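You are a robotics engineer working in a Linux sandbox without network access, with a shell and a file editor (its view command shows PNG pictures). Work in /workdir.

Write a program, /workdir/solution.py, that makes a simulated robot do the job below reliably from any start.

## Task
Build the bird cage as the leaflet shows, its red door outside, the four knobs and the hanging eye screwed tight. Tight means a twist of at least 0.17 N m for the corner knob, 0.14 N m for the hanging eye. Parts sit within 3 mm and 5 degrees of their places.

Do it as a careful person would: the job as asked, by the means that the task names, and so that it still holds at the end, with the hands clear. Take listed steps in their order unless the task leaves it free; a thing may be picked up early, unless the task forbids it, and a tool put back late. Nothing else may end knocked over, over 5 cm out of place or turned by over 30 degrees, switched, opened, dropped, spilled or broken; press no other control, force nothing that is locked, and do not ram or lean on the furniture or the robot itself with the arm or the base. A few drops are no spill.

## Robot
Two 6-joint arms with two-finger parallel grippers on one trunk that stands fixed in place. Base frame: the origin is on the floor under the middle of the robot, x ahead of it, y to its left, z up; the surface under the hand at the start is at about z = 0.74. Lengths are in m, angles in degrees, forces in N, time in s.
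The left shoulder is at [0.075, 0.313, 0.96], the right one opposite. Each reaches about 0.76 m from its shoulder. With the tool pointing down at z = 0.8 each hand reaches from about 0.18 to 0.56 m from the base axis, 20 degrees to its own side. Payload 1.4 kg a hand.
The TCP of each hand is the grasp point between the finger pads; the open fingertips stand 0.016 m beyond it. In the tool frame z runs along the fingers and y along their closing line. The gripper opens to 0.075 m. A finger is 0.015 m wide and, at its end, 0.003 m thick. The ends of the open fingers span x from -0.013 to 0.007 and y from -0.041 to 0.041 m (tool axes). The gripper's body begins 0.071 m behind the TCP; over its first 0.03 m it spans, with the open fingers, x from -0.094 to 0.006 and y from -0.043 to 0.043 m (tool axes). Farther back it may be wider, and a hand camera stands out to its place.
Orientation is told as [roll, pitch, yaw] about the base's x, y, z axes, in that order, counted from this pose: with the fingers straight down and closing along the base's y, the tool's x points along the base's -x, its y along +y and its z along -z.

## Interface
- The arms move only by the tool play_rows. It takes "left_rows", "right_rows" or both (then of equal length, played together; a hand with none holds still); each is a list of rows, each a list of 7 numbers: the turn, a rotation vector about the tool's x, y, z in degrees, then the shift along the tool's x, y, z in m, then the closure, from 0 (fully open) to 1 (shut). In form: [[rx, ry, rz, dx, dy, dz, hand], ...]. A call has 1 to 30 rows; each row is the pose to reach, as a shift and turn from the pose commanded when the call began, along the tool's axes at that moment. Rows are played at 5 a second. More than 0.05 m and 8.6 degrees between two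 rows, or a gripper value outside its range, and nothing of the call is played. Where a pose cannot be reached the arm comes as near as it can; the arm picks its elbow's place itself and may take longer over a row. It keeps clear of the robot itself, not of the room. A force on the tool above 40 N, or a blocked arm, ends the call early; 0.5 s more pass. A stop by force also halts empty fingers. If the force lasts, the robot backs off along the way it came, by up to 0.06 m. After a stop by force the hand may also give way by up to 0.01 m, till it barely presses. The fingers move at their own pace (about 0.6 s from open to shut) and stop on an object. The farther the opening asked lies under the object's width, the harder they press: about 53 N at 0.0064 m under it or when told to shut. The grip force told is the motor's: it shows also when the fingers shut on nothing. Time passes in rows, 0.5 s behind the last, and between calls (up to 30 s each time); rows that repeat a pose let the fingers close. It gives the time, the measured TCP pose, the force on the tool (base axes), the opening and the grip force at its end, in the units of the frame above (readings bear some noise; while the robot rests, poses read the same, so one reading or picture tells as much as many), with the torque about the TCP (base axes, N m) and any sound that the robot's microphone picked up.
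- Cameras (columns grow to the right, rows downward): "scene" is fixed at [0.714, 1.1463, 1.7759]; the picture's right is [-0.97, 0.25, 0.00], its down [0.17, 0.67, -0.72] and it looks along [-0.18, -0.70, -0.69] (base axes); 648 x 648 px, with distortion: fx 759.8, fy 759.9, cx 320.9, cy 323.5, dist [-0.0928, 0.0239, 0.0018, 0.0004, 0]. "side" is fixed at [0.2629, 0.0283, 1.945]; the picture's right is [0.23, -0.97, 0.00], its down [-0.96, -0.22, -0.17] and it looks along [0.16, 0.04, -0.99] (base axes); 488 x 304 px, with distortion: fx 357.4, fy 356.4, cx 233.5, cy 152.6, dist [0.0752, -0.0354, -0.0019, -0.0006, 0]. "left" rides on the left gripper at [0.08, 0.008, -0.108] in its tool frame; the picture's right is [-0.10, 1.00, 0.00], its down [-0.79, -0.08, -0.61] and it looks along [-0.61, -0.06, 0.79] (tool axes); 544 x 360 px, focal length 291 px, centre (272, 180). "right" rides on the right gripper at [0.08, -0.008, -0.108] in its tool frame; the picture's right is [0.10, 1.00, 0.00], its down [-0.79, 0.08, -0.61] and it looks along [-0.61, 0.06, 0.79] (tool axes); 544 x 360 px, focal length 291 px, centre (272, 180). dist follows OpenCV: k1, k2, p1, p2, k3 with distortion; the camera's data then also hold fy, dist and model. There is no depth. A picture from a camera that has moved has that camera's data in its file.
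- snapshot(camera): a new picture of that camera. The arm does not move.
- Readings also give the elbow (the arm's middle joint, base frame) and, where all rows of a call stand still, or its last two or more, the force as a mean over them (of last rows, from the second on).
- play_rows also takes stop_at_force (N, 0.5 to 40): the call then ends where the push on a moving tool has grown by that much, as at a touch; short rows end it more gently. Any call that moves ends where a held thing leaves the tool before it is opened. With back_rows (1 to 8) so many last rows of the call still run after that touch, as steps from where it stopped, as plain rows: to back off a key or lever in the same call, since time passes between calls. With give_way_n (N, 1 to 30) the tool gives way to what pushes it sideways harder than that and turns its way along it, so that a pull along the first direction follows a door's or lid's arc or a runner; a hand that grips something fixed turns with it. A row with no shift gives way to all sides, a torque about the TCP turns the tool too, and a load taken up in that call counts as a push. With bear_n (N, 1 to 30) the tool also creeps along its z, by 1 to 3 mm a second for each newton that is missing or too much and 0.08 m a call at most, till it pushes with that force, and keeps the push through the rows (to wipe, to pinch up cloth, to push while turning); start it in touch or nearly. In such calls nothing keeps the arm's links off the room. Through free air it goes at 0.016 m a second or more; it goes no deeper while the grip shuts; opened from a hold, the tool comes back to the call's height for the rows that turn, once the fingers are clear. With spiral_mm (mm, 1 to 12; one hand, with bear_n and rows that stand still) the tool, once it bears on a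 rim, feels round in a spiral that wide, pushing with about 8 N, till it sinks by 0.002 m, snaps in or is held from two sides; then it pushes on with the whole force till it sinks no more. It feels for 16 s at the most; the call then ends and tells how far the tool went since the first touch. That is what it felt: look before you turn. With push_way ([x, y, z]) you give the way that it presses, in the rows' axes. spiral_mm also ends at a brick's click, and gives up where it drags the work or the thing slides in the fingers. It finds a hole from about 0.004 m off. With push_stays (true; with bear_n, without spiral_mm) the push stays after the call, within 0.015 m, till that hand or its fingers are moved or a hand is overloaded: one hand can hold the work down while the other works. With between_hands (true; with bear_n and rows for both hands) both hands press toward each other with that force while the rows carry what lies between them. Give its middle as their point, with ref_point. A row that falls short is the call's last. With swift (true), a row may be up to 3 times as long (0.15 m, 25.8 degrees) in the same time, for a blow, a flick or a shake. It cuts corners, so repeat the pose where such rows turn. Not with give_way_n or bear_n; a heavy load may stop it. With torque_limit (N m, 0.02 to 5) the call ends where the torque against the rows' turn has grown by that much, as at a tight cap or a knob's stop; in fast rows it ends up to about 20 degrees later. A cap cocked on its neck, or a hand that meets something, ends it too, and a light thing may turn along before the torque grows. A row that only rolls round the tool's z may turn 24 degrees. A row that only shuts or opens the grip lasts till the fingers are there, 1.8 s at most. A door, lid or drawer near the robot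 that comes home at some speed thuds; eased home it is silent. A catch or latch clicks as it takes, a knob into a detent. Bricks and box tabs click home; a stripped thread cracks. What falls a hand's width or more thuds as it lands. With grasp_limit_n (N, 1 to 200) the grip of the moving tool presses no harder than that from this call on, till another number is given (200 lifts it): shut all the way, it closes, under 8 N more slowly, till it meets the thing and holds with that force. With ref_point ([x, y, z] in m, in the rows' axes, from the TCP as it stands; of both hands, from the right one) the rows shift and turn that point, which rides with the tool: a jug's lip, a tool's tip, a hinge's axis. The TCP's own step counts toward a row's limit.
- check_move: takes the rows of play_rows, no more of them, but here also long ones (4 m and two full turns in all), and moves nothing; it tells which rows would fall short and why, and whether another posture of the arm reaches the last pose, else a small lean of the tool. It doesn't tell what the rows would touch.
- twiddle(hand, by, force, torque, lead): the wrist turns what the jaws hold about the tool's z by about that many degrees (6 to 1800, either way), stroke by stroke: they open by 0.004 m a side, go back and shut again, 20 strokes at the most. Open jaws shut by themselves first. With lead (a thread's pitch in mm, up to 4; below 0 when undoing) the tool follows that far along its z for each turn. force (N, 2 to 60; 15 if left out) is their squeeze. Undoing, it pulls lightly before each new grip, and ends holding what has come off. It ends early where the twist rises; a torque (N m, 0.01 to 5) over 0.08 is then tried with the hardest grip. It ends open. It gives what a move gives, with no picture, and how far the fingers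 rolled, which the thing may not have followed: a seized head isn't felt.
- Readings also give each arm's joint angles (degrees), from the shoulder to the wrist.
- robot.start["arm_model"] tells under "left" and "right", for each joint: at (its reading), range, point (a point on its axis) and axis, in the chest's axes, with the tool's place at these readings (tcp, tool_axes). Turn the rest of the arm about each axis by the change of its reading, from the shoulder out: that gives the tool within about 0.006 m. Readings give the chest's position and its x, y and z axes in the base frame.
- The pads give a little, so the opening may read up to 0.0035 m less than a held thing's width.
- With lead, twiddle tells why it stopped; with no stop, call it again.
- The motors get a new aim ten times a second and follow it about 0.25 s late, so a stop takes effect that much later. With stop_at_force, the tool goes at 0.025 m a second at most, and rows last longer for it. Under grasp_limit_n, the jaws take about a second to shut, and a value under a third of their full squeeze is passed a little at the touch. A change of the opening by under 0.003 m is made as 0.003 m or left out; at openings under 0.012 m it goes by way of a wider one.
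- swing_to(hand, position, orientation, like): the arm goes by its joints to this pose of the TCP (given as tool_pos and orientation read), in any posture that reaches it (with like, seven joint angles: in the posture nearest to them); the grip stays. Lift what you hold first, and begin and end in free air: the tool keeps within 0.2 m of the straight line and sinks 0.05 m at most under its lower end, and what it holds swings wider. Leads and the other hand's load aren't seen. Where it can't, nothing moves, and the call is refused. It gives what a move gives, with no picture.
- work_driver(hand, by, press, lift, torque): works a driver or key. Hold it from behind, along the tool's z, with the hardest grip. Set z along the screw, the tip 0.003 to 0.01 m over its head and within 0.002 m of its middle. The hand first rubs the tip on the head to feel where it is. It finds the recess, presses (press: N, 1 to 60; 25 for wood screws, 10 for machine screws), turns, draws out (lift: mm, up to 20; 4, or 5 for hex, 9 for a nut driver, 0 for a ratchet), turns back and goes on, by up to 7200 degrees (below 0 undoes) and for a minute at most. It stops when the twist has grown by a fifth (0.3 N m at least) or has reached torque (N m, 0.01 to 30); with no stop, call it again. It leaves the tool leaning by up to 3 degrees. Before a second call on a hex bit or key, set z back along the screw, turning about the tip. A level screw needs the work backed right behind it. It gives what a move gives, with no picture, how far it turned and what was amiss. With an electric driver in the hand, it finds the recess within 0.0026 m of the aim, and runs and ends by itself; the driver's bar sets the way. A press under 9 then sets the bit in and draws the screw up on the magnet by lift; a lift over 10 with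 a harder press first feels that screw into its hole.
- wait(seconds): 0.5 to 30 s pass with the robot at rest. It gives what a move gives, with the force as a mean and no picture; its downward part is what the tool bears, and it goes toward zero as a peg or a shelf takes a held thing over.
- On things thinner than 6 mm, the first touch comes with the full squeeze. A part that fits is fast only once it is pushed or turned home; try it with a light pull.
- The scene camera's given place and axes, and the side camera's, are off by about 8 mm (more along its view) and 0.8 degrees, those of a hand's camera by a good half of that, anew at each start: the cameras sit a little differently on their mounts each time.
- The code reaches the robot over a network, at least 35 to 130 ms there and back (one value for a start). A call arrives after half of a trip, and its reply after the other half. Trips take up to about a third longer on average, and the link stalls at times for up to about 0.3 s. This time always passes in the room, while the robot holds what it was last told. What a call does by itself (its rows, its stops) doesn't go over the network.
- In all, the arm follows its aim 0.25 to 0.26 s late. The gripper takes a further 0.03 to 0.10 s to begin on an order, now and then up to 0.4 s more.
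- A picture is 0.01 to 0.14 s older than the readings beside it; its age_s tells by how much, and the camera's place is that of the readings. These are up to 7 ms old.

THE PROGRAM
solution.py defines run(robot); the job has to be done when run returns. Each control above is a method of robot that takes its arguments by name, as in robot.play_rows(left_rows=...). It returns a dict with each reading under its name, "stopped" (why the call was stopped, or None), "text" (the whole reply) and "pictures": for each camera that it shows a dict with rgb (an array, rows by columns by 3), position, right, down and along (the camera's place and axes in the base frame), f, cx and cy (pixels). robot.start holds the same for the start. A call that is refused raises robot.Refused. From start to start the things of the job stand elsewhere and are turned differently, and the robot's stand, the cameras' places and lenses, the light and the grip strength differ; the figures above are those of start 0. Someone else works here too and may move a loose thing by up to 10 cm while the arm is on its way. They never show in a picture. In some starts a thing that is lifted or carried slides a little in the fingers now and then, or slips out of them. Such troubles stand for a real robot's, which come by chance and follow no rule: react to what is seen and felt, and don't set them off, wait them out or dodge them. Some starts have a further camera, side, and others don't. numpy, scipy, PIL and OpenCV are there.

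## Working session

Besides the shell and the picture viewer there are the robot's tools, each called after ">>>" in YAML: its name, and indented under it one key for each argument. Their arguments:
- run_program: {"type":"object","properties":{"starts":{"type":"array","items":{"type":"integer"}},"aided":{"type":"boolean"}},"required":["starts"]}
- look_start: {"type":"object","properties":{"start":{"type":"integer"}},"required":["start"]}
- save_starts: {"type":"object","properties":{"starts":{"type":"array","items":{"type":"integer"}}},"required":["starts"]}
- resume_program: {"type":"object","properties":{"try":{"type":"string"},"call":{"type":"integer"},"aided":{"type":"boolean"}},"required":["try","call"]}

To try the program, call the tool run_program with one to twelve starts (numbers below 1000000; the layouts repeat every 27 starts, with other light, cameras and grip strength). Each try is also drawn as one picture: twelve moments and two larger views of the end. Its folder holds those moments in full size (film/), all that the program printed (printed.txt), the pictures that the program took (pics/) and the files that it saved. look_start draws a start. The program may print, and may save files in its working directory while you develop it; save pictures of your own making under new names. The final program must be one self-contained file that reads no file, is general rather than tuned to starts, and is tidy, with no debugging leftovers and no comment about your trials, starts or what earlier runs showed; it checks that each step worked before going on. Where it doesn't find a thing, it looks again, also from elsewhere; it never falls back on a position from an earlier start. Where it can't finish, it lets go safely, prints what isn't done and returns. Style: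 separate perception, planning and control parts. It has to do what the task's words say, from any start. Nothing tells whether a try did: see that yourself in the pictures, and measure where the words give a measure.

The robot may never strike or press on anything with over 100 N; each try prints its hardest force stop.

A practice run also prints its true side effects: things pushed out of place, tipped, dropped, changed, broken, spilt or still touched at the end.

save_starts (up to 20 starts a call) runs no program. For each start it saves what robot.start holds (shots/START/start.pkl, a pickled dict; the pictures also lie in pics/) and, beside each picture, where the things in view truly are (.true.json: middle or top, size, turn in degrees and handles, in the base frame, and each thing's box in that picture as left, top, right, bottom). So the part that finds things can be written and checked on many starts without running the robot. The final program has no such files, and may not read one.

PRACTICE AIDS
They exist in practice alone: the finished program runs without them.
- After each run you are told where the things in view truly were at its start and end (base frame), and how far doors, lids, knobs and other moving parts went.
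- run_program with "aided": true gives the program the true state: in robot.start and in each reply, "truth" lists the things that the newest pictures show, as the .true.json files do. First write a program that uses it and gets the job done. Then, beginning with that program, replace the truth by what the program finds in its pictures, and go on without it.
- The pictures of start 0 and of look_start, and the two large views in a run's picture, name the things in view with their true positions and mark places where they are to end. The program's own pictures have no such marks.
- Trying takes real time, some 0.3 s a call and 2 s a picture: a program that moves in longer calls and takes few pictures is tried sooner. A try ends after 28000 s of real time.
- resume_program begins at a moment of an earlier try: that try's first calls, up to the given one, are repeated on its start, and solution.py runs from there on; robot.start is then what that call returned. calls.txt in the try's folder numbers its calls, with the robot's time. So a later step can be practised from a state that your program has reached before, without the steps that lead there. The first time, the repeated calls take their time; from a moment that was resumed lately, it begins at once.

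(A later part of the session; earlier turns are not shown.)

```bash
cd /workdir; cat src/g_find.py; cat runs/037_start45/log.txt | cut -c1-150 | tail -40; ls runs/037_start45/ck; cat runs/037_start45/printed.txt | tail -5
```

```text
# ---------------------------------------------------------------------------- perception: finding things

def likeness(tones, material):
    """The probability density of tones under a material."""
    x, y = unit(TONES[material, 1:] - GREY)
    scaled = (tones - TONES[material]) @ (np.array([(1, 0, 0), (0, x, -y), (0, y, x)]) / TONE_SPREADS[material])
    return np.exp(-0.5 * (scaled ** 2).sum(-1)) / (15.7 * TONE_SPREADS[material].prod())


class Chart:
    """How much better each material explains each pixel than the things that are known do."""

    def __init__(self, picture, into, things):
        self.picture, self.into = picture, into
        self.placed = [(thing.kind.shape, into @ thing.pose()) for thing in things]
        shown, self.depth = np.zeros_like(picture.sight, np.uint8), np.full_like(picture.sight, 9)
        if things:
            shown, self.depth = Tracer(picture, self.placed).render()
        tones = tone(picture.smooth)
        v, u = np.mgrid[:picture.height:4, :picture.width:4].reshape(2, -1)
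        ahead = (np.abs(self.hits(u, v, TABLE_Z)[:, :2] - (0.6, 0)) < (0.25, 0.45)).all(1)
        bare = (shown[v, u] == TABLE) | ahead & (shown[v, u] == UNKNOWN)
        cast, sample = np.zeros(3), tones[v, u][bare & (picture.sight[v, u] > 50)]
        for _ in range(4):
            weights = likeness(sample - cast, TABLE)
            cast = weights @ (sample - TONES[TABLE]) * (0.4, 0.7, 0.7) / (weights.sum() + 2000)
        like = np.array([likeness(tones - cast, material) for material in range(len(TONES))], np.float32)
        expected = np.max([like[m] * cv2.dilate(np.uint8(shown == m), np.ones((3, 3))) for m in np.unique(shown)], 0)
        self.gain = np.log((like + 0.4) / (expected + 0.4))
        self.gain[:, (shown == PAPER) | (picture.sight < 50)] = 0

    def hits(self, u, v, height):
        """Where the rays of pixels meet a level plane."""
        camera = inv(self.into)
        rays = self.picture.rays(np.column_stack([u, v])) @ camera[:3, :3].T
        return camera[:3, 3] + rays * ((height - camera[2, 3]) / np.minimum(rays[:, 2], -0.05))[:, None]

    def shows(self, middle, radius):
        """Whether the picture shows some of a ball."""
        points = apply(self.into, middle + CORNERS * radius / 2)
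        return self.picture.shows(self.picture.project(points), points[:, 2]).any()

    def score(self, kind, poses, count):
        """How well each of the poses explains the picture's colours."""
        chosen = np.linspace(0, len(kind.points) - 1, count).astype(int)
        poses = self.into @ poses
        turn = poses[:, :3, :3].transpose(0, 2, 1)
        points = kind.points[chosen] @ turn + poses[:, None, :3, 3]
        depth = np.maximum(points[..., 2], 0.03)
        area = np.maximum(-(kind.normals[chosen] @ turn * points).sum(2), 0) / depth ** 3
        u, v = np.rint(self.picture.project(points)).astype(int).transpose(2, 0, 1)
        inside = (u >= 0) & (v >= 0) & (u < self.picture.width) & (v < self.picture.height)
        u, v = u * inside, v * inside
        gain = self.gain[kind.materials[chosen], v, u] * (inside & (depth < self.depth[v, u] + 0.01))
        pixels = area.sum(1) * kind.area * len(kind.points) / count * self.picture.f ** 2
        return (gain * area).sum(1) / (area.sum(1) + 1e-9) * np.log1p(pixels / 100) / 3

    def support(self, kind, T, rng):
        """The best support that the picture's edges give to a pose near T, weighted by their number, and that pose."""
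        if not self.shows(apply(T, kind.middle), kind.radius):
            return 0.0, T
        slip, tip = 2 + 60 * kind.radius, 0.5 if kind.radius > 0.05 else 5
        carry = twice(self.into[:3, :3]) @ lever(-T[:3, :3] @ kind.middle)
        reach = np.clip(2.5 * slip * MM * self.picture.f / np.linalg.norm(apply(self.into @ T, kind.middle)), 5, 30)
        guess, evidence = fit_body(lambda U: Marks(self.picture, self.placed + [(kind.shape, U)], [len(self.placed)]),
                                   self.into @ T, carry @ spread((slip, slip, 2), (tip, tip, 8)) @ carry.T, reach, rng)
        if evidence is None:
            return 0.0, T
        return (evidence.support - SUPPORTED) * math.log1p(evidence.count / 20), inv(self.into) @ nudge(guess, evidence.move)


class Finder:
    """Searches pictures for things that lie at unknown places."""

    def __init__(self, world):
        self.world, self.rng = world, world.rng

    def charts(self, pictures):
        return [Chart(picture, inv(picture.place if picture.name in HANDS else picture.camera.pose()), self.world.known())
                for picture in pictures]

    def ground(self, points, kind):
        """The height of the table, or of a flat thing on it, under points."""
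        height = np.full(points.shape[:-1], TABLE_Z)
        for thing in (self.world.things[name] for name in ("rack", "base")):
            if thing.known and kind.radius < 0.13:
                shape = thing.kind.shape
                over = (np.abs(apply(inv(thing.pose()), points) - shape.centre[0]) < shape.half[0])[..., :2].all(-1)
                height[over] = TABLE_Z + 2 * shape.half[0, 2]
        return height

    def lay(self, kind, rests, places):
        """Poses of a kind at rest, from rows of x, y and yaw."""
        poses = np.tile(np.eye(4), (len(places), 1, 1))
        poses[:, :3, :3], poses[:, :2, 3] = turns(2, places[:, 2]), places[:, :2]
        poses[:, 2, 3] = self.ground(poses[:, :3, 3], kind)
        return poses @ np.array(kind.rests)[rests]

    def guesses(self, kind, chart, count):
        """Rests and places that put a point of the kind on a pixel of that point's colour."""
        material = np.bincount(kind.materials, (kind.normals[:, 2] > 0.5) + 0.3).argmax()
        odds = np.maximum(chart.gain[material].ravel() - 0.7, 0).astype(float) ** 2 + 1e-9
        v, u = np.divmod(self.rng.choice(len(odds), count, p=odds / odds.sum()), chart.picture.width)
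        rests, yaw = self.rng.integers(len(kind.rests), size=count), self.rng.uniform(-math.pi, math.pi, count)
        rest = np.array(kind.rests)[rests]
        spot = kind.points[self.rng.choice(np.flatnonzero(kind.materials == material), count)]
        spot = np.einsum("nij,nj->ni", turns(2, yaw), np.einsum("nij,nj->ni", rest[:, :3, :3], spot) + rest[:, :3, 3])
        return rests, np.column_stack([(chart.hits(u, v, TABLE_Z + spot[:, 2]) - spot)[:, :2], yaw])

    def search(self, kind, charts, allowed, around=None):
        """The likeliest resting poses of a kind with their scores: one at each of several places, or several around one."""
        def score(rests, places, count):
            poses = self.lay(kind, rests, places)
            return sum(chart.score(kind, poses, count) for chart in charts) - 99.0 * ~allowed(places)

        if around is None:
            rests, places = map(np.concatenate, zip(*(self.guesses(kind, chart, 16000 // len(charts)) for chart in charts)))
        else:
            rests = self.rng.integers(len(kind.rests), size=1500)
            places = np.column_stack([self.rng.normal(around[:2], kind.radius / 5, (1500, 2)), self.rng.uniform(-math.pi, math.pi, 1500)])
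        chosen = self.rng.permutation(np.flatnonzero(allowed(places)))[:5000]
        rests, places, found = rests[chosen], places[chosen], []
        scores = score(rests, places, 60)
        while len(found) < 6 and scores.max(initial=-99) > -50:
            best = scores.argmax()
            rest, cloud = rests[best], places[best:best + 1]
            for size in (0.2, 0.12, 0.07, 0.04, 0.025):
                jitter = self.rng.normal(size=(120, 3)) * size * (kind.radius, kind.radius, 1.6)
                cloud = np.vstack([cloud, cloud[self.rng.integers(len(cloud), size=120)] + jitter])
                merits = score(np.full(len(cloud), rest), cloud, 240)
                cloud = cloud[np.argsort(-merits)[:8]]
            T = self.lay(kind, [rest], cloud[:1])[0]
            supports, fitted = zip(*(chart.support(kind, T, self.rng) for chart in charts))
            U = fitted[np.argmax(supports)]
            cloud[0] = (*apply(U, kind.middle)[:2], cloud[0, 2] + gap(U, T)[5])
            found.append((merits.max() + 4 * sum(supports), self.lay(kind, [rest], cloud[:1])[0]))
            period = 2 * math.pi / len(kind.twins) if kind.rests[rest][2, 2] > 0.99 else 2 * math.pi
            for centre in (places[best], cloud[0]):
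                scores[np.linalg.norm(places[:, :2] - centre[:2], axis=1) < min(kind.radius, 0.05) if around is None else
                       (rests == rest) & (np.abs(wrap(places[:, 2] - centre[2], period)) < 35 * DEG)] = -99
        return sorted(found, key=lambda pair: -pair[0])

    def on_table(self, places):
        """Whether places are on the table, and not under the leaflet, whose drawings look like the parts."""
        table, leaflet = self.world.things["table"], self.world.things["leaflet"]
        if not table.known:
            return (places[:, 0] > 0.2) & (places[:, 0] < 0.95) & (np.abs(places[:, 1]) < 0.8)
        x, y, _ = apply(inv(leaflet.pose()), places * (1, 1, 0)).T
        covered = leaflet.known & (x > -0.008) & (np.abs(y) < leaflet.kind.shape.hi[1] + 0.06)
        return (np.abs(apply(inv(table.pose()), places * (1, 1, 0))) < table.kind.shape.hi)[:, :2].all(1) & ~covered

    def best(self, thing, charts, near=None, within=0.15, askew=math.pi, looks=None):
        """The best score and pose for a thing on the table, clear of the others of its size."""
        others = [one.middle()[:2] for one in self.world.known() if one is not thing and one.parent is self.world.room
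                  and 0.6 < one.kind.radius / thing.kind.radius < 1.6 and one.kind.radius < 0.05]

        def allowed(places):
            ok = self.on_table(places) & (np.abs(wrap(places[:, 2])) <= askew)
            for middle in others:
                ok &= np.linalg.norm(places[:, :2] - middle, axis=1) > 0.018
            return ok if near is None else ok & (np.linalg.norm(places[:, :2] - near[:2], axis=1) < within)

        kind = looks or thing.kind
        found = self.search(kind, charts, allowed)
        for score, T in found[:2]:
            middle = apply(T, kind.middle)
            showing = [chart for chart in charts if chart.shows(middle, kind.radius)]
            found += self.search(kind, showing, allowed, middle) if showing and score > 0.4 * found[0][0] else []
        found = [(score, T) for score, T in found if self.has_room(thing, T)]
        for T in filter(lambda T: allowed(T[None, :3, 3] * (1, 1, 0))[0], self.berths(thing)):
            found.append((sum(chart.score(thing.kind, T[None], 240)[0] + 4 * chart.support(thing.kind, T, self.rng)[0] for chart in charts), T))
        return max(found, key=lambda pair: pair[0], default=(-math.inf, None))

    def has_room(self, thing, T):
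        """Whether a thing at the pose T would not lie deep inside another part."""
        points = apply(T, thing.kind.points[::5])
        return all(np.mean(one.kind.shape.distance(apply(inv(one.pose()), points)) < -0.002) < 0.03
                   for one in self.world.known() if one.kind.pinches and thing not in one.line())

    def berths(self, thing):
        """The empty places that a thing may have fallen into: in the rack, in the cage and where it was picked up."""
        things, kind = self.world.things, thing.name.split()[0]
        rack, target = things["rack"], things["doorway" if kind == "door" else "base"]
        poses = [rack.pose() @ local for name, local in SLOTS.items() if rack.known and name.split()[0] == kind]
        if thing.grasp:
            poses += [thing.source] + [target.pose() @ pose(WAYS[kind].thread * EZ) @ seat for seat in SEATS[kind]]
        others = [one.pose()[:3, 3] for one in self.world.all(kind) if one.known]
        return [T for T in poses if all(np.linalg.norm(T[:3, 3] - place) > 0.015 for place in others)]

    def settle(self, thing, T):
        """Notes that a thing has been found at about the pose T."""
        small = thing.kind.radius < 0.05
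        thing.reset(self.world.room, thing.kind.nearest_twin(T, thing.pose()), spread((0, 0, 0.1), 0.05))
        thing.loosen(spread((4, 4, 1.5), (5, 5, 12)) if small else spread((12, 12, 0), (0, 0, 3)), thing.kind.middle)
        thing.known, thing.misses = True, 0

    def find(self, things, pictures, least=1.0, **where):
        """Finds lost things in pictures, the plainest first; gives those that it does not find."""
        lost = list(things)
        for thing in lost:
            thing.known = False
        while lost:
            charts, found = self.charts(pictures), []
            firsts = {thing.kind: thing for thing in reversed(lost)}.values()
            for (score, T), thing in sorted(((self.best(thing, charts, **where), thing) for thing in firsts), key=lambda one: -one[0][0]):
                if score > least and all(np.linalg.norm(apply(T, thing.kind.middle) - one.middle())
                                         > min(one.kind.radius, thing.kind.radius) for one in found):
                    self.settle(thing, T)
                    log("   score", thing.name, round(score, 1), (thing.middle() * 1000).round(), round(tilt_of(T) / DEG))
                    found.append(thing)
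            if not found:
                break
            lost = [thing for thing in lost if thing not in found]
        return lost
[6]    score rack 7.6 [491. 286. 764.] 0
    see 6 scene table:0.62 rack:0.32 post4:0.30 long:0.55 short2:0.29 doorway:0.19 perch1:0.42 perch2:0.50 post3:0.32 short1:0.15 post2:0.35
    see 6 side long:0.32 short1:0.26 short2:0.22 doorway:0.19 table:0.49 rack:0.55 post1:0.14 post2:0.18 perch2:0.48 post3:0.21 perch1:0.22
[6]    score base 8.9 [503.   6. 838.] 0
[6]    score tray 4.6 [ 359. -276.  753.] 0
[6]    score roof 5.8 [ 589. -311.  772.] 0
[6]    score leaflet 5.6 [981. -72. 873.] 0
    see 6 scene leaflet:0.04 base:0.41
    see 6 side base:0.39 leaflet:0.09 roof:0.50 tray:0.39
    see 9 left rack:0.50 short1:0.25 short2:0.27 base:0.43 doorway:0.12 long:0.10 perch2:0.33 table:0.65 post4:0.42 perch1:0.43
    see 13 left base:0.43 rack:0.38 short1:0.25 short2:0.31 post2:0.23 post3:0.17 roof:0.47 table:0.94 post4:0.08 post1:0.36
    see 15 left table:0.89 perch1:0.37 rack:0.60 post4:0.39 long:0.31 perch2:0.57 doorway:0.29
    see 17 left table:0.55 base:0.41 roof:0.48 tray:0.30
    see 20 left table:0.84 rack:0.73 perch2:0.40 doorway:0.15
    see 22 left rack:0.35 short2:0.16 short1:0.32 long:0.37 base:0.42 post2:0.29 doorway:0.25 roof:0.54 post3:0.15 post1:0.58 table:0.88
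    see 24 left base:0.52 rack:0.40 roof:0.57 table:0.40 post1:0.34 tray:0.46 short1:0.32 post2:0.24 leaflet:0.19
    see 28 right table:0.61 roof:0.28 tray:0.02
    see 30 right roof:0.23 table:0.57 tray:0.12
    see 32 right tray:0.42 base:0.24 roof:0.50 table:0.08
    see 35 right roof:0.32 tray:0.19 base:0.11 table:0.48 leaflet:0.06
[35]    poor False 5 0.23
    see 37 right roof:0.45 tray:0.48 base:0.43 table:0.31 leaflet:0.12
    see 40 right table:0.37 roof:0.05
    see 42 right roof:0.05 table:0.33
    see 44 right tray:0.21 table:0.46 roof:0.19 base:0.37
    see 46 scene 
    see 46 side 
[46]    score cup 1 22.0 [ 385. -502.  755.] 0
[46]    score door 8.7 [658. 452. 744.] 69
[46]    score cup 2 11.2 [ 370. -419.  755.] 0
[46]    score knob 1 11.1 [683.   9. 752.] 90
[46]    score knob 2 10.7 [632. -89. 752.] 90
[46]    score knob 3 9.1 [ 354. -110.  752.] 90
```

```bash
cd /workdir; cat src/i_ctrl.py src/j_job.py
```

```text
# ---------------------------------------------------------------------------- control

FRICTION_LAG = np.array([0.22, 0.5, 0.4, 0.25, 0.33, 0.28]) * DEG


def eased(count):
    """Shares of a way for so many rows, starting and ending slowly."""
    share = np.arange(1, count + 1) / count
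    return share * share * (3 - 2 * share)


def ramped(count):
    """Shares of a way for so many rows, even but for the first and the last."""
    steps = np.minimum(np.minimum(np.arange(count), np.arange(count)[::-1]) + 1, 2.5)
    return np.cumsum(steps) / steps.sum()


def paced(start, end, pace):
    """Poses for rows along a straight line, at about pace metres a row."""
    step = gap(end, start)
    length = max(np.linalg.norm(step[:3]), 0.3 * np.linalg.norm(step[3:]))
    return np.array([nudge(start, step * share) for share in eased(int(1.5 * length / pace) + 3)])


def strides(poses):
    """The shifts and the angles from each pose to the next."""
    steps = np.array([gap(U, T) for T, U in zip(poses, poses[1:])])
    return np.linalg.norm(steps[:, :3], axis=1), np.linalg.norm(steps[:, 3:], axis=1)


def resampled(start, rows, times):
    """Rows at broken numbers, counted from a start."""
    return np.column_stack([np.interp(times, np.arange(len(column)), column) for column in np.vstack([start, rows]).T])


class Rig:
    """Drives the robot's arms to true joint angles, and keeps the world's tools up to date."""

    def __init__(self, robot, world):
        self.robot, self.world = robot, world
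        self.nominal = {hand: Kinematics(hand) for hand in HANDS}
        self.aim, self.anchored, self.heading = {}, {}, {hand: np.zeros(6) for hand in HANDS}
        self.closure = {hand: max(1 - robot.start[f"{hand}_opening"] / FULL_OPENING, 0.0) for hand in HANDS}
        self.asked = {hand: FULL_OPENING for hand in HANDS}
        self.note(robot.start)

    def note(self, reply, ways=None):
        self.reply = {name: value for name, value in reply.items() if name != "pictures"}
        for hand, tool in self.world.tools.items():
            R = Rotation.from_euler("xyz", reply[f"{hand}_orientation"], degrees=True).as_matrix() @ TOOL_DOWN
            reading = self.nominal[hand].inverse(pose(reply[f"{hand}_tool_pos"], R))
            if np.isnan(reading).any():
                reading = np.delete(reply[f"{hand}_joint angles"], 2) * DEG
            tool.read(reading, reply[f"{hand}_opening"], (ways or {}).get(hand, ()))

    def snapshot(self, camera):
        return self.world.take(camera, self.robot.snapshot(camera=camera)["pictures"][camera])

    def rest(self):
        self.note(self.robot.wait(seconds=0.5))

    def anchor(self, hand):
        """Makes the pose that is commanded a known one: that at which the hand stands."""
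        self.aim[hand], self.anchored[hand] = self.world.tools[hand].reading, True
        T = self.nominal[hand].forward(self.aim[hand])
        angles = Rotation.from_matrix(T[:3, :3] @ TOOL_DOWN).as_euler("xyz", degrees=True)
        try:
            self.note(self.robot.swing_to(hand=hand, position=T[:3, 3].tolist(), orientation=angles.tolist()))
        except self.robot.Refused:
            pass

    def send(self, aims, ways=None, **options):
        """Plays one call of rows through joint readings, given by hand; tells why it was stopped, if it was."""
        for hand, q in aims.items():
            steps = inv(self.nominal[hand].forward(self.aim[hand])) @ self.nominal[hand].forward(np.array(q))
            options[f"{hand}_rows"] = [[*(rotvec(step[:3, :3]) / DEG).tolist(), *step[:3, 3].tolist(), float(self.closure[hand])]
                                       for step in steps]
        try:
            reply = self.robot.play_rows(**options)
        except self.robot.Refused as refusal:
            self.anchored |= {hand: False for hand in aims}
            return str(refusal)
        self.note(reply, ways)
        stopped = reply["stopped"]
        for hand, q in aims.items():
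            reading = self.world.tools[hand].reading
            self.aim[hand] = reading if reply["stopped"] else q[-1]
            if any(name.startswith(f"{hand} hand out of reach") for name in reply):
                self.anchored[hand] = False
                if travel(reading, self.aim[hand]) > 0.02:
                    self.anchor(hand)
                    stopped = "it would meet the robot"
        return stopped

    def lead(self, hand, q, trim):
        """For rows of true joint angles, what the joints are to read and the aims that lead them there against their friction."""
        tool = self.world.tools[hand]
        headings, lashes = [self.heading[hand]], [tool.lash]
        for step in np.diff(np.vstack([tool.joints(), q]), axis=0):
            headings.append(np.clip(headings[-1] + step / (0.2 * DEG), -1, 1))
            lashes.append(np.clip(lashes[-1] + step / (0.3 * DEG), -1, 1))
        readings, self.heading[hand] = tool.readings_at(q, np.array(lashes[1:])), headings[-1]
        return readings, np.clip(readings + FRICTION_LAG * headings[1:] + trim, LIMITS[:, 0] + 0.2 * DEG, LIMITS[:, 1] - 0.2 * DEG)

    def cuts(self, hand, aims):
        """Into how many rows each step from one aim to the next has to be cut."""
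        shifts, angles = strides(self.nominal[hand].forward(np.vstack([self.aim[hand], aims])))
        return np.ceil(np.maximum(shifts / 0.046, angles / (8.2 * DEG)) + 1e-6)

    def follow(self, rows, trim=0.0, pause=0, **options):
        """Goes through rows of true joint angles, given by hand, after some rows of pause; tells why it was stopped, if it was."""
        if np.isnan(list(rows.values())).any():
            raise Trouble(f"the {' or '.join(rows)} arm cannot reach")
        led = {hand: self.lead(hand, q, trim) for hand, q in rows.items()}
        cuts = np.max([self.cuts(hand, aims) for hand, (_, aims) in led.items()], 0)
        times = np.concatenate([np.zeros(pause)] + [k + np.arange(1, count + 1) / count for k, count in enumerate(cuts)])
        led = {hand: (resampled(self.world.tools[hand].reading, ways, times), resampled(self.aim[hand], aims, times))
               for hand, (ways, aims) in led.items()}
        for first in range(0, len(times), 30):
            ways, aims = ({hand: pair[k][first:first + 30] for hand, pair in led.items()} for k in (0, 1))
            stopped = self.send(aims, ways, **options)
            if stopped:
                self.heading |= {hand: np.zeros(6) for hand in rows}
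                return stopped
        return None

    def rows(self, hand, corners, pace):
        """Joint angles for rows along straight legs in joint space, at about pace metres a row."""
        arm, rows = self.world.tools[hand].arm, []
        for a, b in zip(corners, corners[1:]):
            shifts, angles = strides(arm.forward(np.linspace(a, b, 9)))
            length = max(8 * shifts.max(), 0.3 * 8 * angles.max(), 0.35 * np.abs(b - a).max())
            rows.append(a + (b - a) * eased(int(1.5 * length / pace) + 3)[:, None])
        return np.vstack(rows + [corners[-1:]])

    def line(self, hand, start, end, pace):
        """Joint angles for rows along a straight line of the tool."""
        return self.world.tools[hand].arm.inverse(paced(start, end, pace))

    def bear(self, holds, start, end, pace):
        """Moves a thing that both hands hold from one pose to another."""
        way = paced(start, end, pace)
        stopped = self.follow({hand: self.world.tools[hand].arm.inverse(way @ grasp.tool) for hand, grasp in holds})
        if stopped:
            raise Trouble(f"the arms were stopped: {stopped}")

    def move(self, hand, q, trim=0.0):
        stopped = self.follow({hand: q}, trim)
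        if stopped:
            raise Trouble(f"the {hand} arm was stopped: {stopped}")

    def travel(self, hand, corners):
        """Goes along a path through free air."""
        tool = self.world.tools[hand]
        if not self.anchored[hand] or np.abs(self.aim[hand] - tool.reading).max() > 2 * DEG and not self.world.held(hand):
            log("ANCHOR", hand, (self.aim[hand] - tool.reading) / DEG)
            self.anchor(hand)
        self.move(hand, self.rows(hand, corners, 0.036))

    def glide(self, hand, end, pace=0.012, trim=0.0):
        """Moves the tool straight to a pose."""
        self.move(hand, self.line(hand, self.world.tools[hand].pose(), end, pace), trim)

    def swoop(self, hand, top, hover, end, trim):
        """Comes straight from one pose through a second to a third, each joint moving, so that its lag repeats."""
        arm = self.world.tools[hand].arm
        q, stroke = self.line(hand, top, end, 0.006), arm.inverse(hover) - arm.inverse(top)
        way = np.where(stroke > -0.3 * DEG, 1, -1)
        share = np.linalg.norm(arm.forward(q)[:, :3, 3] - top[:3, 3], axis=1) / np.linalg.norm(gap(hover, top)[:3])
        q -= np.outer(np.maximum(1 - share / 0.8, 0), way * np.maximum(2.2 * FRICTION_LAG + 0.2 * DEG - way * stroke, 0))
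        back = self.line(hand, self.world.tools[hand].pose(), arm.forward(q[0]), 0.014)
        self.move(hand, np.vstack([back, q[:1], q]), trim)

    def miss(self, hand, T):
        """By how much the joints fall short of those for the pose T."""
        tool = self.world.tools[hand]
        return tool.arm.inverse(T) - tool.joints()

    def stroke(self, hand, opening, force, poses, trim, **options):
        """Opens or shuts the fingers and then takes the tool through poses; tells why it was stopped, if it was."""
        self.closure[hand] = max(1 - opening / FULL_OPENING, 0.0)
        return self.follow({hand: self.world.tools[hand].arm.inverse(np.array(poses))}, trim, 2, grasp_limit_n=force, **options)

    def open(self, hand, opening):
        self.closure[hand], self.asked[hand] = float(np.clip(1 - opening / FULL_OPENING, 0, 1)), opening
        if abs(self.world.tools[hand].opening - opening) > 0.001:
            self.send({hand: [self.aim[hand]] * 2}, grasp_limit_n=200)

    def shut(self, hand, force):
        """Shuts the fingers, and gives the opening at which they stop."""
        self.closure[hand] = 1.0
        self.send({hand: [self.aim[hand]] * 3}, grasp_limit_n=200 if force > 50 else force)
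        return self.world.tools[hand].opening


# ---------------------------------------------------------------------------- control: finding and handling the parts

def home(arm):
    return arm.inverse(pose((0.29, 0.06 + 0.33 * arm.side, 1.11), tool_axes(45 * DEG, -15 * DEG * arm.side)))


class Worker:
    """Looks at, picks up, passes on and sets down the parts."""

    def __init__(self, robot):
        self.world = World()
        self.rig, self.planner, self.finder = Rig(robot, self.world), Planner(self.world), Finder(self.world)
        self.things, self.tools = self.world.things, self.world.tools
        self.fixed = [name for name in robot.start["pictures"] if name not in HANDS]

    def look(self, camera, only=None):
        """Takes a picture and fits to it what is known; where little fits even with the arm at rest, its calibration is put in doubt."""
        for at_rest in (False, True):
            picture = self.rig.snapshot(camera)
            saved, picture.supports = self.world.belief.save(), self.world.observe(picture, only)
            standing = [thing for thing in picture.supports if thing.line()[-1].parent is self.world.room]
            if camera not in HANDS or len(standing) < 3 or np.mean([picture.supports[thing] for thing in standing]) > 0.24:
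                break
            log("   poor", at_rest, len(standing), round(np.mean([picture.supports[thing] for thing in standing]), 2))
            if at_rest:
                self.world.retry(picture, standing, lambda: self.tools[camera].strain(0.8 * DEG, 0.6 * DEG))
            else:
                self.world.belief.restore(saved)
                self.rig.rest()
        if max(picture.supports.values(), default=0) > PLAIN:
            for thing in standing:
                thing.misses = thing.misses + 1 if picture.supports[thing] < SUPPORTED / 2.5 else 0
        return picture

    def go(self, hand, goal):
        """Moves an arm to joint angles by a free path, sending the other arm home if it is in the way."""
        tool, idle = self.tools[hand], other(hand)
        blocked = self.planner.space(arm=idle).clearance(tool.arm, goal, tool.opening, self.planner.load(hand))[0] < 0.002
        corners = None if blocked else self.planner.path(hand, goal)
        if corners is None and travel(self.tools[idle].joints(), home(self.tools[idle].arm)) > 0.02:
            away = self.planner.path(idle, home(self.tools[idle].arm))
            if away is not None:
                self.rig.travel(idle, away)
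        corners = self.planner.path(hand, goal) if corners is None else corners
        if corners is None:
            raise Trouble(f"the {hand} arm finds no free path")
        self.rig.travel(hand, corners)

    def go_home(self, hand):
        if travel(self.tools[hand].joints(), home(self.tools[hand].arm)) > 0.02:
            self.go(hand, home(self.tools[hand].arm))

    def make_room(self, hand, poses, opening):
        """Sends the other arm home if it is near where this one has to go."""
        tool, idle = self.tools[hand], self.tools[other(hand)]
        centres, radii = idle.arm.body(idle.joints(), idle.opening, self.planner.load(idle.hand))
        if Space([], centres[0], radii).clearance(tool.arm, tool.arm.inverse(np.array(poses)), opening, self.planner.load(hand),
                                                  own=False).min() < 0.03:
            self.go_home(idle.hand)

    def peer(self, hand, points, wanted):
        """Takes the picture by a hand that shows most of what is wanted of some points, if there is one that shows enough."""
        space, options = self.planner.space(arm=other(hand)), []
        for target in self.world.rng.choice(points, 8, p=wanted / wanted.sum()):
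            steep = [view for view in zip(*self.planner.views(hand, target, (0.2, 0.38), space, 500)) if view[1][2, 2] < -0.55]
            options += [(wanted @ self.world.plainness(self.world.imagine(hand, *view), points), view[0]) for view in steep[:24:3]]
        for gain, q in sorted(options, key=lambda option: -option[0])[:4]:
            corners = self.planner.path(hand, q) if gain > 2.5 else None
            if corners is not None:
                self.rig.travel(hand, corners)
                return self.look(hand)
        return None

    def tour(self, near=np.zeros(3), within=9.0):
        """Has the free hands take pictures of the table, or of a part of it, until they have shown its spots about twice."""
        spots = itertools.product(np.arange(-0.33, 0.2, 0.045), np.arange(-0.58, 0.6, 0.045), [0.018])
        points, pictures = apply(self.things["table"].pose(), list(spots)), []
        wanted = 1e-6 + (np.linalg.norm(points[:, :2] - near[:2], axis=1) < within) * np.where(points[:, 0] < 0.7, 1.0, 0.3)
        for hand in [hand for hand in HANDS if not self.world.held(hand)]:
            own, before = points[:, 1] * self.tools[hand].arm.side > -0.15, len(pictures)
            while len(pictures) < before + 7 and (picture := self.peer(hand, points[own], wanted[own])):
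                pictures.append(picture)
                wanted *= 1 - 0.75 * self.world.plainness(picture, points)
            self.go_home(hand)
        return pictures

    def survey(self, start):
        """Finds the furniture and the parts, and learns on them how the arms and the cameras are off."""
        for hand in HANDS:
            self.world.sight_fingers(hand, start["pictures"][hand])
            self.rig.anchor(hand)
        for hand in HANDS:
            self.go_home(hand)
        pictures = [self.rig.snapshot(name) for name in self.fixed]
        rack, table = self.things["rack"], self.things["table"]
        if self.finder.find([rack], pictures, 2.0, looks=FULL_RACK):
            raise Trouble("the rack is not to be seen")
        for name, local in SLOTS.items():
            self.things[name].reset(rack, local, spread((0.5, 0.5, 0.1), (0.3, 0.3, 0.5 if "perch" not in name else 5)))
            self.things[name].known = True
        table.reset(rack, TABLE_FROM_RACK, spread((1.5, 1.5, 0.1), (0.02, 0.02, 0.1)))
        table.known = True
        for picture in pictures:
            self.world.observe(picture)
        big = [self.things[name] for name in ("leaflet", "base", "roof", "tray")]
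        for _ in range(2):
            lost = [thing for thing in big if not thing.known]
            self.finder.find([thing for thing in lost if thing.kind.pinches], pictures, 3.0)
            self.finder.find([thing for thing in lost if not thing.kind.pinches], pictures, 3.0,
                             near=apply(table.pose(), (0.2, 0, 0)), askew=25 * DEG)
            for picture in pictures[:len(self.fixed)]:
                self.world.observe(picture, lost)
            self.planner.surveyed = all(thing.known for thing in big)
            pictures += self.tour() if len(pictures) == len(self.fixed) else []
        for kinds in (("cup", "door"), ("knob",), ("eye",)):
            self.finder.find([thing for kind in kinds for thing in self.world.all(kind)], pictures, 2.0)
        for thing in self.things.values():
            if not thing.known:
                self.seek(thing)
        self.planner.surveyed = True

    def confirm(self, hand, thing):
        """Looks at a thing, which someone may have moved, and gives it up as lost if it is nowhere near."""
        if thing.parent is not self.world.room:
            self.look(hand)
            return
        thing.loosen(spread((2.5, 2.5, 0), (0, 0, 1.5)), thing.kind.middle)
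        picture, near, looks = self.look(hand), thing.middle(), self.world.assembly(thing)
        for widen in (lambda: thing.loosen(spread((8, 8, 1), (2, 2, 12)), thing.kind.middle),
                      lambda: self.finder.find([thing], [picture], 2.0, near=near, within=0.11, looks=looks)):
            if picture.supports.get(thing, 1) < PLAIN:
                self.world.retry(picture, self.world.family(thing), widen)
        if picture.supports.get(thing, 1) < 1.3 * SUPPORTED:
            self.world.lose(thing)
            raise Trouble(f"the {thing.name} is not where it was")

    def seek(self, thing):
        """Searches for a thing that has been moved or has fallen, round its last place and then all over the table."""
        near, looks = thing.middle(), self.world.assembly(thing)
        self.world.lose(thing)
        for within, by_hand in [(0.15, False)] * (thing.name == "base") + [(0.15, True), (9.0, True), (9.0, True)]:
            pictures = (self.tour(near, within) if by_hand else []) + [self.look(name) for name in self.fixed]
            if not self.finder.find([thing], pictures, 2 + 15 * thing.kind.radius, near=near, within=within, looks=looks):
                break
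        else:
            raise Trouble(f"the {thing.name} is not to be seen")
        log("found", thing.name, thing.middle() * 1000, near * 1000, round(tilt_of(thing.pose()) / DEG))

    def withdraw(self, hand):
        """Takes a hand out of a tight place: up with what it holds, else by the freest way."""
        tool, thing = self.tools[hand], self.world.held(hand)
        if thing and not thing.grasp.fills(tool.opening):
            self.world.lose(thing)
        elif thing:
            self.rig.glide(hand, shifted(tool.pose(), self.planner.site(thing, thing.pose(), 0.0).lift * EZ))
        space, T = self.planner.space(arm=other(hand)), tool.pose()
        if not self.world.held(hand) and space.clearance(tool.arm, tool.joints(), tool.opening)[0] < MARGIN:
            self.rig.open(hand, max(tool.opening, self.rig.asked[hand]))
            ends = [T] + [shifted(backed(T, back), up * EZ) for back, up in ((0.04, 0), (0.03, 0.03), (0, 0.04))]
            gaps = [np.nan_to_num(space.clearance(tool.arm, tool.arm.inverse(line(T, end, 8)), tool.opening), nan=-1.0) for end in ends]
            self.rig.glide(hand, ends[np.argmax([row.mean() + 3 * row.min() for row in gaps])])

    def catch_up(self, needed):
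        """Seeks the loose things that pictures have failed to show, and the cage and a needed thing if they are lost."""
        for thing in self.things.values():
            if thing.known and thing.misses > 1 and thing.parent is self.world.room and thing.kind.pinches:
                with contextlib.suppress(Trouble):
                    self.seek(thing)
        for thing in (self.things["base"], needed):
            if not thing.known:
                self.seek(thing)

    def persist(self, step, thing, *args, tries=7):
        """Carries out a step with a thing, starting it afresh after each trouble."""
        for tries_left in reversed(range(tries)):
            try:
                self.catch_up(thing)
                step(thing, *args)
                checkpoint(self, thing.name)
                return
            except Trouble as trouble:
                log("TROUBLE", trouble)
                for hand in HANDS:
                    with contextlib.suppress(Trouble):
                        self.withdraw(hand)
                if not tries_left:
                    raise
                if isinstance(trouble, NoWay) and step != self.put_aside and thing.name != "base":
                    with contextlib.suppress(Trouble):
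                        self.persist(self.put_aside, thing, tries=1)

    def approach(self, thing, hand, place, opening):
        """Takes the open fingers by sight to a tool pose, which is a function of what is seen of a thing."""
        tool, trim, planned = self.tools[hand], np.zeros(6), place()
        if not isinstance(thing.parent, Tool):
            self.make_room(hand, [backed(planned, STANDOFF), planned, shifted(planned, 0.1 * EZ)], opening)
        self.rig.open(hand, opening)
        self.go(hand, tool.arm.inverse(backed(planned, STANDOFF)))
        for back in (0.024, 0):
            self.confirm(hand, thing)
            move, q = gap(place(), planned), tool.arm.inverse(line(tool.pose(), place(), 4)[1:])
            if (np.linalg.norm(move[:3]) > 0.016 or np.linalg.norm(move[3:]) > 20 * DEG
                    or not self.planner.space([thing]).clearance(tool.arm, q, opening).min() > -0.002):
                raise Trouble(f"the {thing.name} is not as it was thought to be")
            self.rig.glide(hand, backed(place(), back), trim=trim)
            trim += 0.7 * self.rig.miss(hand, backed(place(), back))

    def pick(self, thing, hold):
        """Goes to a thing and shuts a hand on it."""
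        hand, grasp = hold
        self.approach(thing, hand, lambda: thing.pose() @ grasp.tool, grasp.opening)
        at = mm(gap(inv(grasp.tool) @ inv(thing.pose()) @ self.tools[hand].pose(), np.eye(4)))
        opening = self.rig.shut(hand, grasp.force)
        log("at", at, round((opening - grasp.width) * 1000, 1))
        if grasp.flat is None and opening > grasp.width / 2:
            opening = grasp.width = self.rig.shut(hand, grasp.force)
        if not grasp.fills(opening):
            self.rig.open(hand, grasp.opening)
            if not isinstance(thing.parent, Tool):
                self.world.lose(thing)
            raise Trouble(f"the {hand} hand missed the {thing.name}")
        self.world.grip(thing, hold)

    def regard(self, camera, thing):
        """Looks at a held thing, and seeks it more widely if it does not show where it is thought to be."""
        picture = self.look(camera)
        for size in (3, 9):
            if picture.supports.get(thing, 1) < 0.8 * PLAIN:
                self.world.retry(picture, [thing], lambda: (thing.parent.strain(0.7 * DEG), thing.loosen(
                    spread((size, 0.5, size), (3, 1.5 * size, 3)), thing.grasp.centre)))
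        log("   ", camera, round(picture.supports.get(thing, -1), 2), tru(self, thing))
        return picture.supports

    def check_hold(self, thing):
        """Looks how a thing now sits in the fingers."""
        hand = thing.parent.hand
        if not thing.grasp.fills(self.tools[hand].opening):
            raise Trouble(f"the {thing.name} slipped out")
        before = thing.local
        thing.loosen(spread((0.7, 0.1, 0.7), (0.3, 1.5, 0.3) if thing.grasp.flat else 1.5), thing.grasp.centre)
        self.regard(hand, thing)
        log("hold", mm(gap(thing.local, before)))

    def let_go(self, hand, opening):
        self.rig.open(hand, opening)
        self.tools[hand].strain(0.2 * DEG)
        self.rig.glide(hand, backed(self.tools[hand].pose(), STANDOFF), 0.02)

    def carry(self, thing, T):
        """Takes a held thing to a pose by a free path."""
        tool = thing.parent
        self.go(tool.hand, tool.arm.inverse(T @ inv(thing.local)))
        self.check_hold(thing)

    def set_down(self, thing, site):
        """Lowers a held thing onto the table or the rack and leaves it there."""
        hand, rough = thing.parent.hand, 1 if site.kind == "table" else 15
        self.rig.glide(hand, shifted(site.pose, -0.0015 * EZ) @ inv(thing.local))
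        thing.attach(self.world.room)
        if site.rest is None:
            thing.loosen(spread((1.5, 1.5, 3), 3), thing.grasp.centre)
            self.world.expect(thing, self.world.room, site.pose, spread((50, 50, 0.1 * rough), (0.07 * rough, 0.07 * rough, 30)))
        else:
            thing.reset(self.world.room, site.rest, spread((3, 3, 0.1), (0.1, 0.1, 8)))
        self.let_go(hand, thing.grasp.opening)
        self.confirm(hand, thing)

    def bring(self, thing, goals, liking=0.0, rough=False):
        """Brings a thing to one of the goal sites, or over it if it is a seat, changing the hold as needed; gives that site."""
        legs = self.planner.route(thing, goals, liking, rough)
        if legs is None:
            raise NoWay(f"there is no way to bring the {thing.name} to its place")
        for hold, site in legs:
            if not isinstance(thing.parent, Tool):
                lift = self.planner.site(thing, thing.pose()).lift
                self.pick(thing, hold)
                self.rig.glide(hold.hand, shifted(self.tools[hold.hand].pose(), lift * EZ))
                self.check_hold(thing)
            elif thing.parent.hand != hold.hand:
                giver, opening = thing.parent.hand, thing.grasp.opening
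                self.pick(thing, hold)
                self.let_go(giver, opening)
                self.go_home(giver)
            self.carry(thing, shifted(site.pose, site.lift * EZ + site.aside))
            if site.kind in ("table", "rack"):
                self.set_down(thing, site)
        return site

    def put_aside(self, thing):
        """Sets a thing down nearby where the cage leaves it in reach: on its foot if it has one, or at the worst as it lies."""
        lying = max(thing.kind.rests, key=lambda rest: rest[2, :3] @ thing.pose()[2, :3])
        for rests, rough in ((thing.kind.stands, False), ([lying], True)):
            sites = self.planner.resting_sites(thing, rests if thing.parent is not self.things["rack"] else [])
            sites.sort(key=lambda site: np.linalg.norm(site.pose[:2, 3] - thing.middle()[:2]) + 0.8 * abs(site.pose[0, 3] - 0.38))
            sites = list(itertools.islice((site for site in sites[:120] if self.planner.in_reach(thing, site.pose)), 30)) * 4
            with contextlib.suppress(NoWay):
                if sites:
                    goals = sites if rough else [self.planner.leaning(thing, site) for site in sites]
                    return self.bring(thing, goals, np.array([2 * tilt_of(site.pose) for site in sites]), rough)
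        raise NoWay(f"there is no way to set the {thing.name} aside")
```

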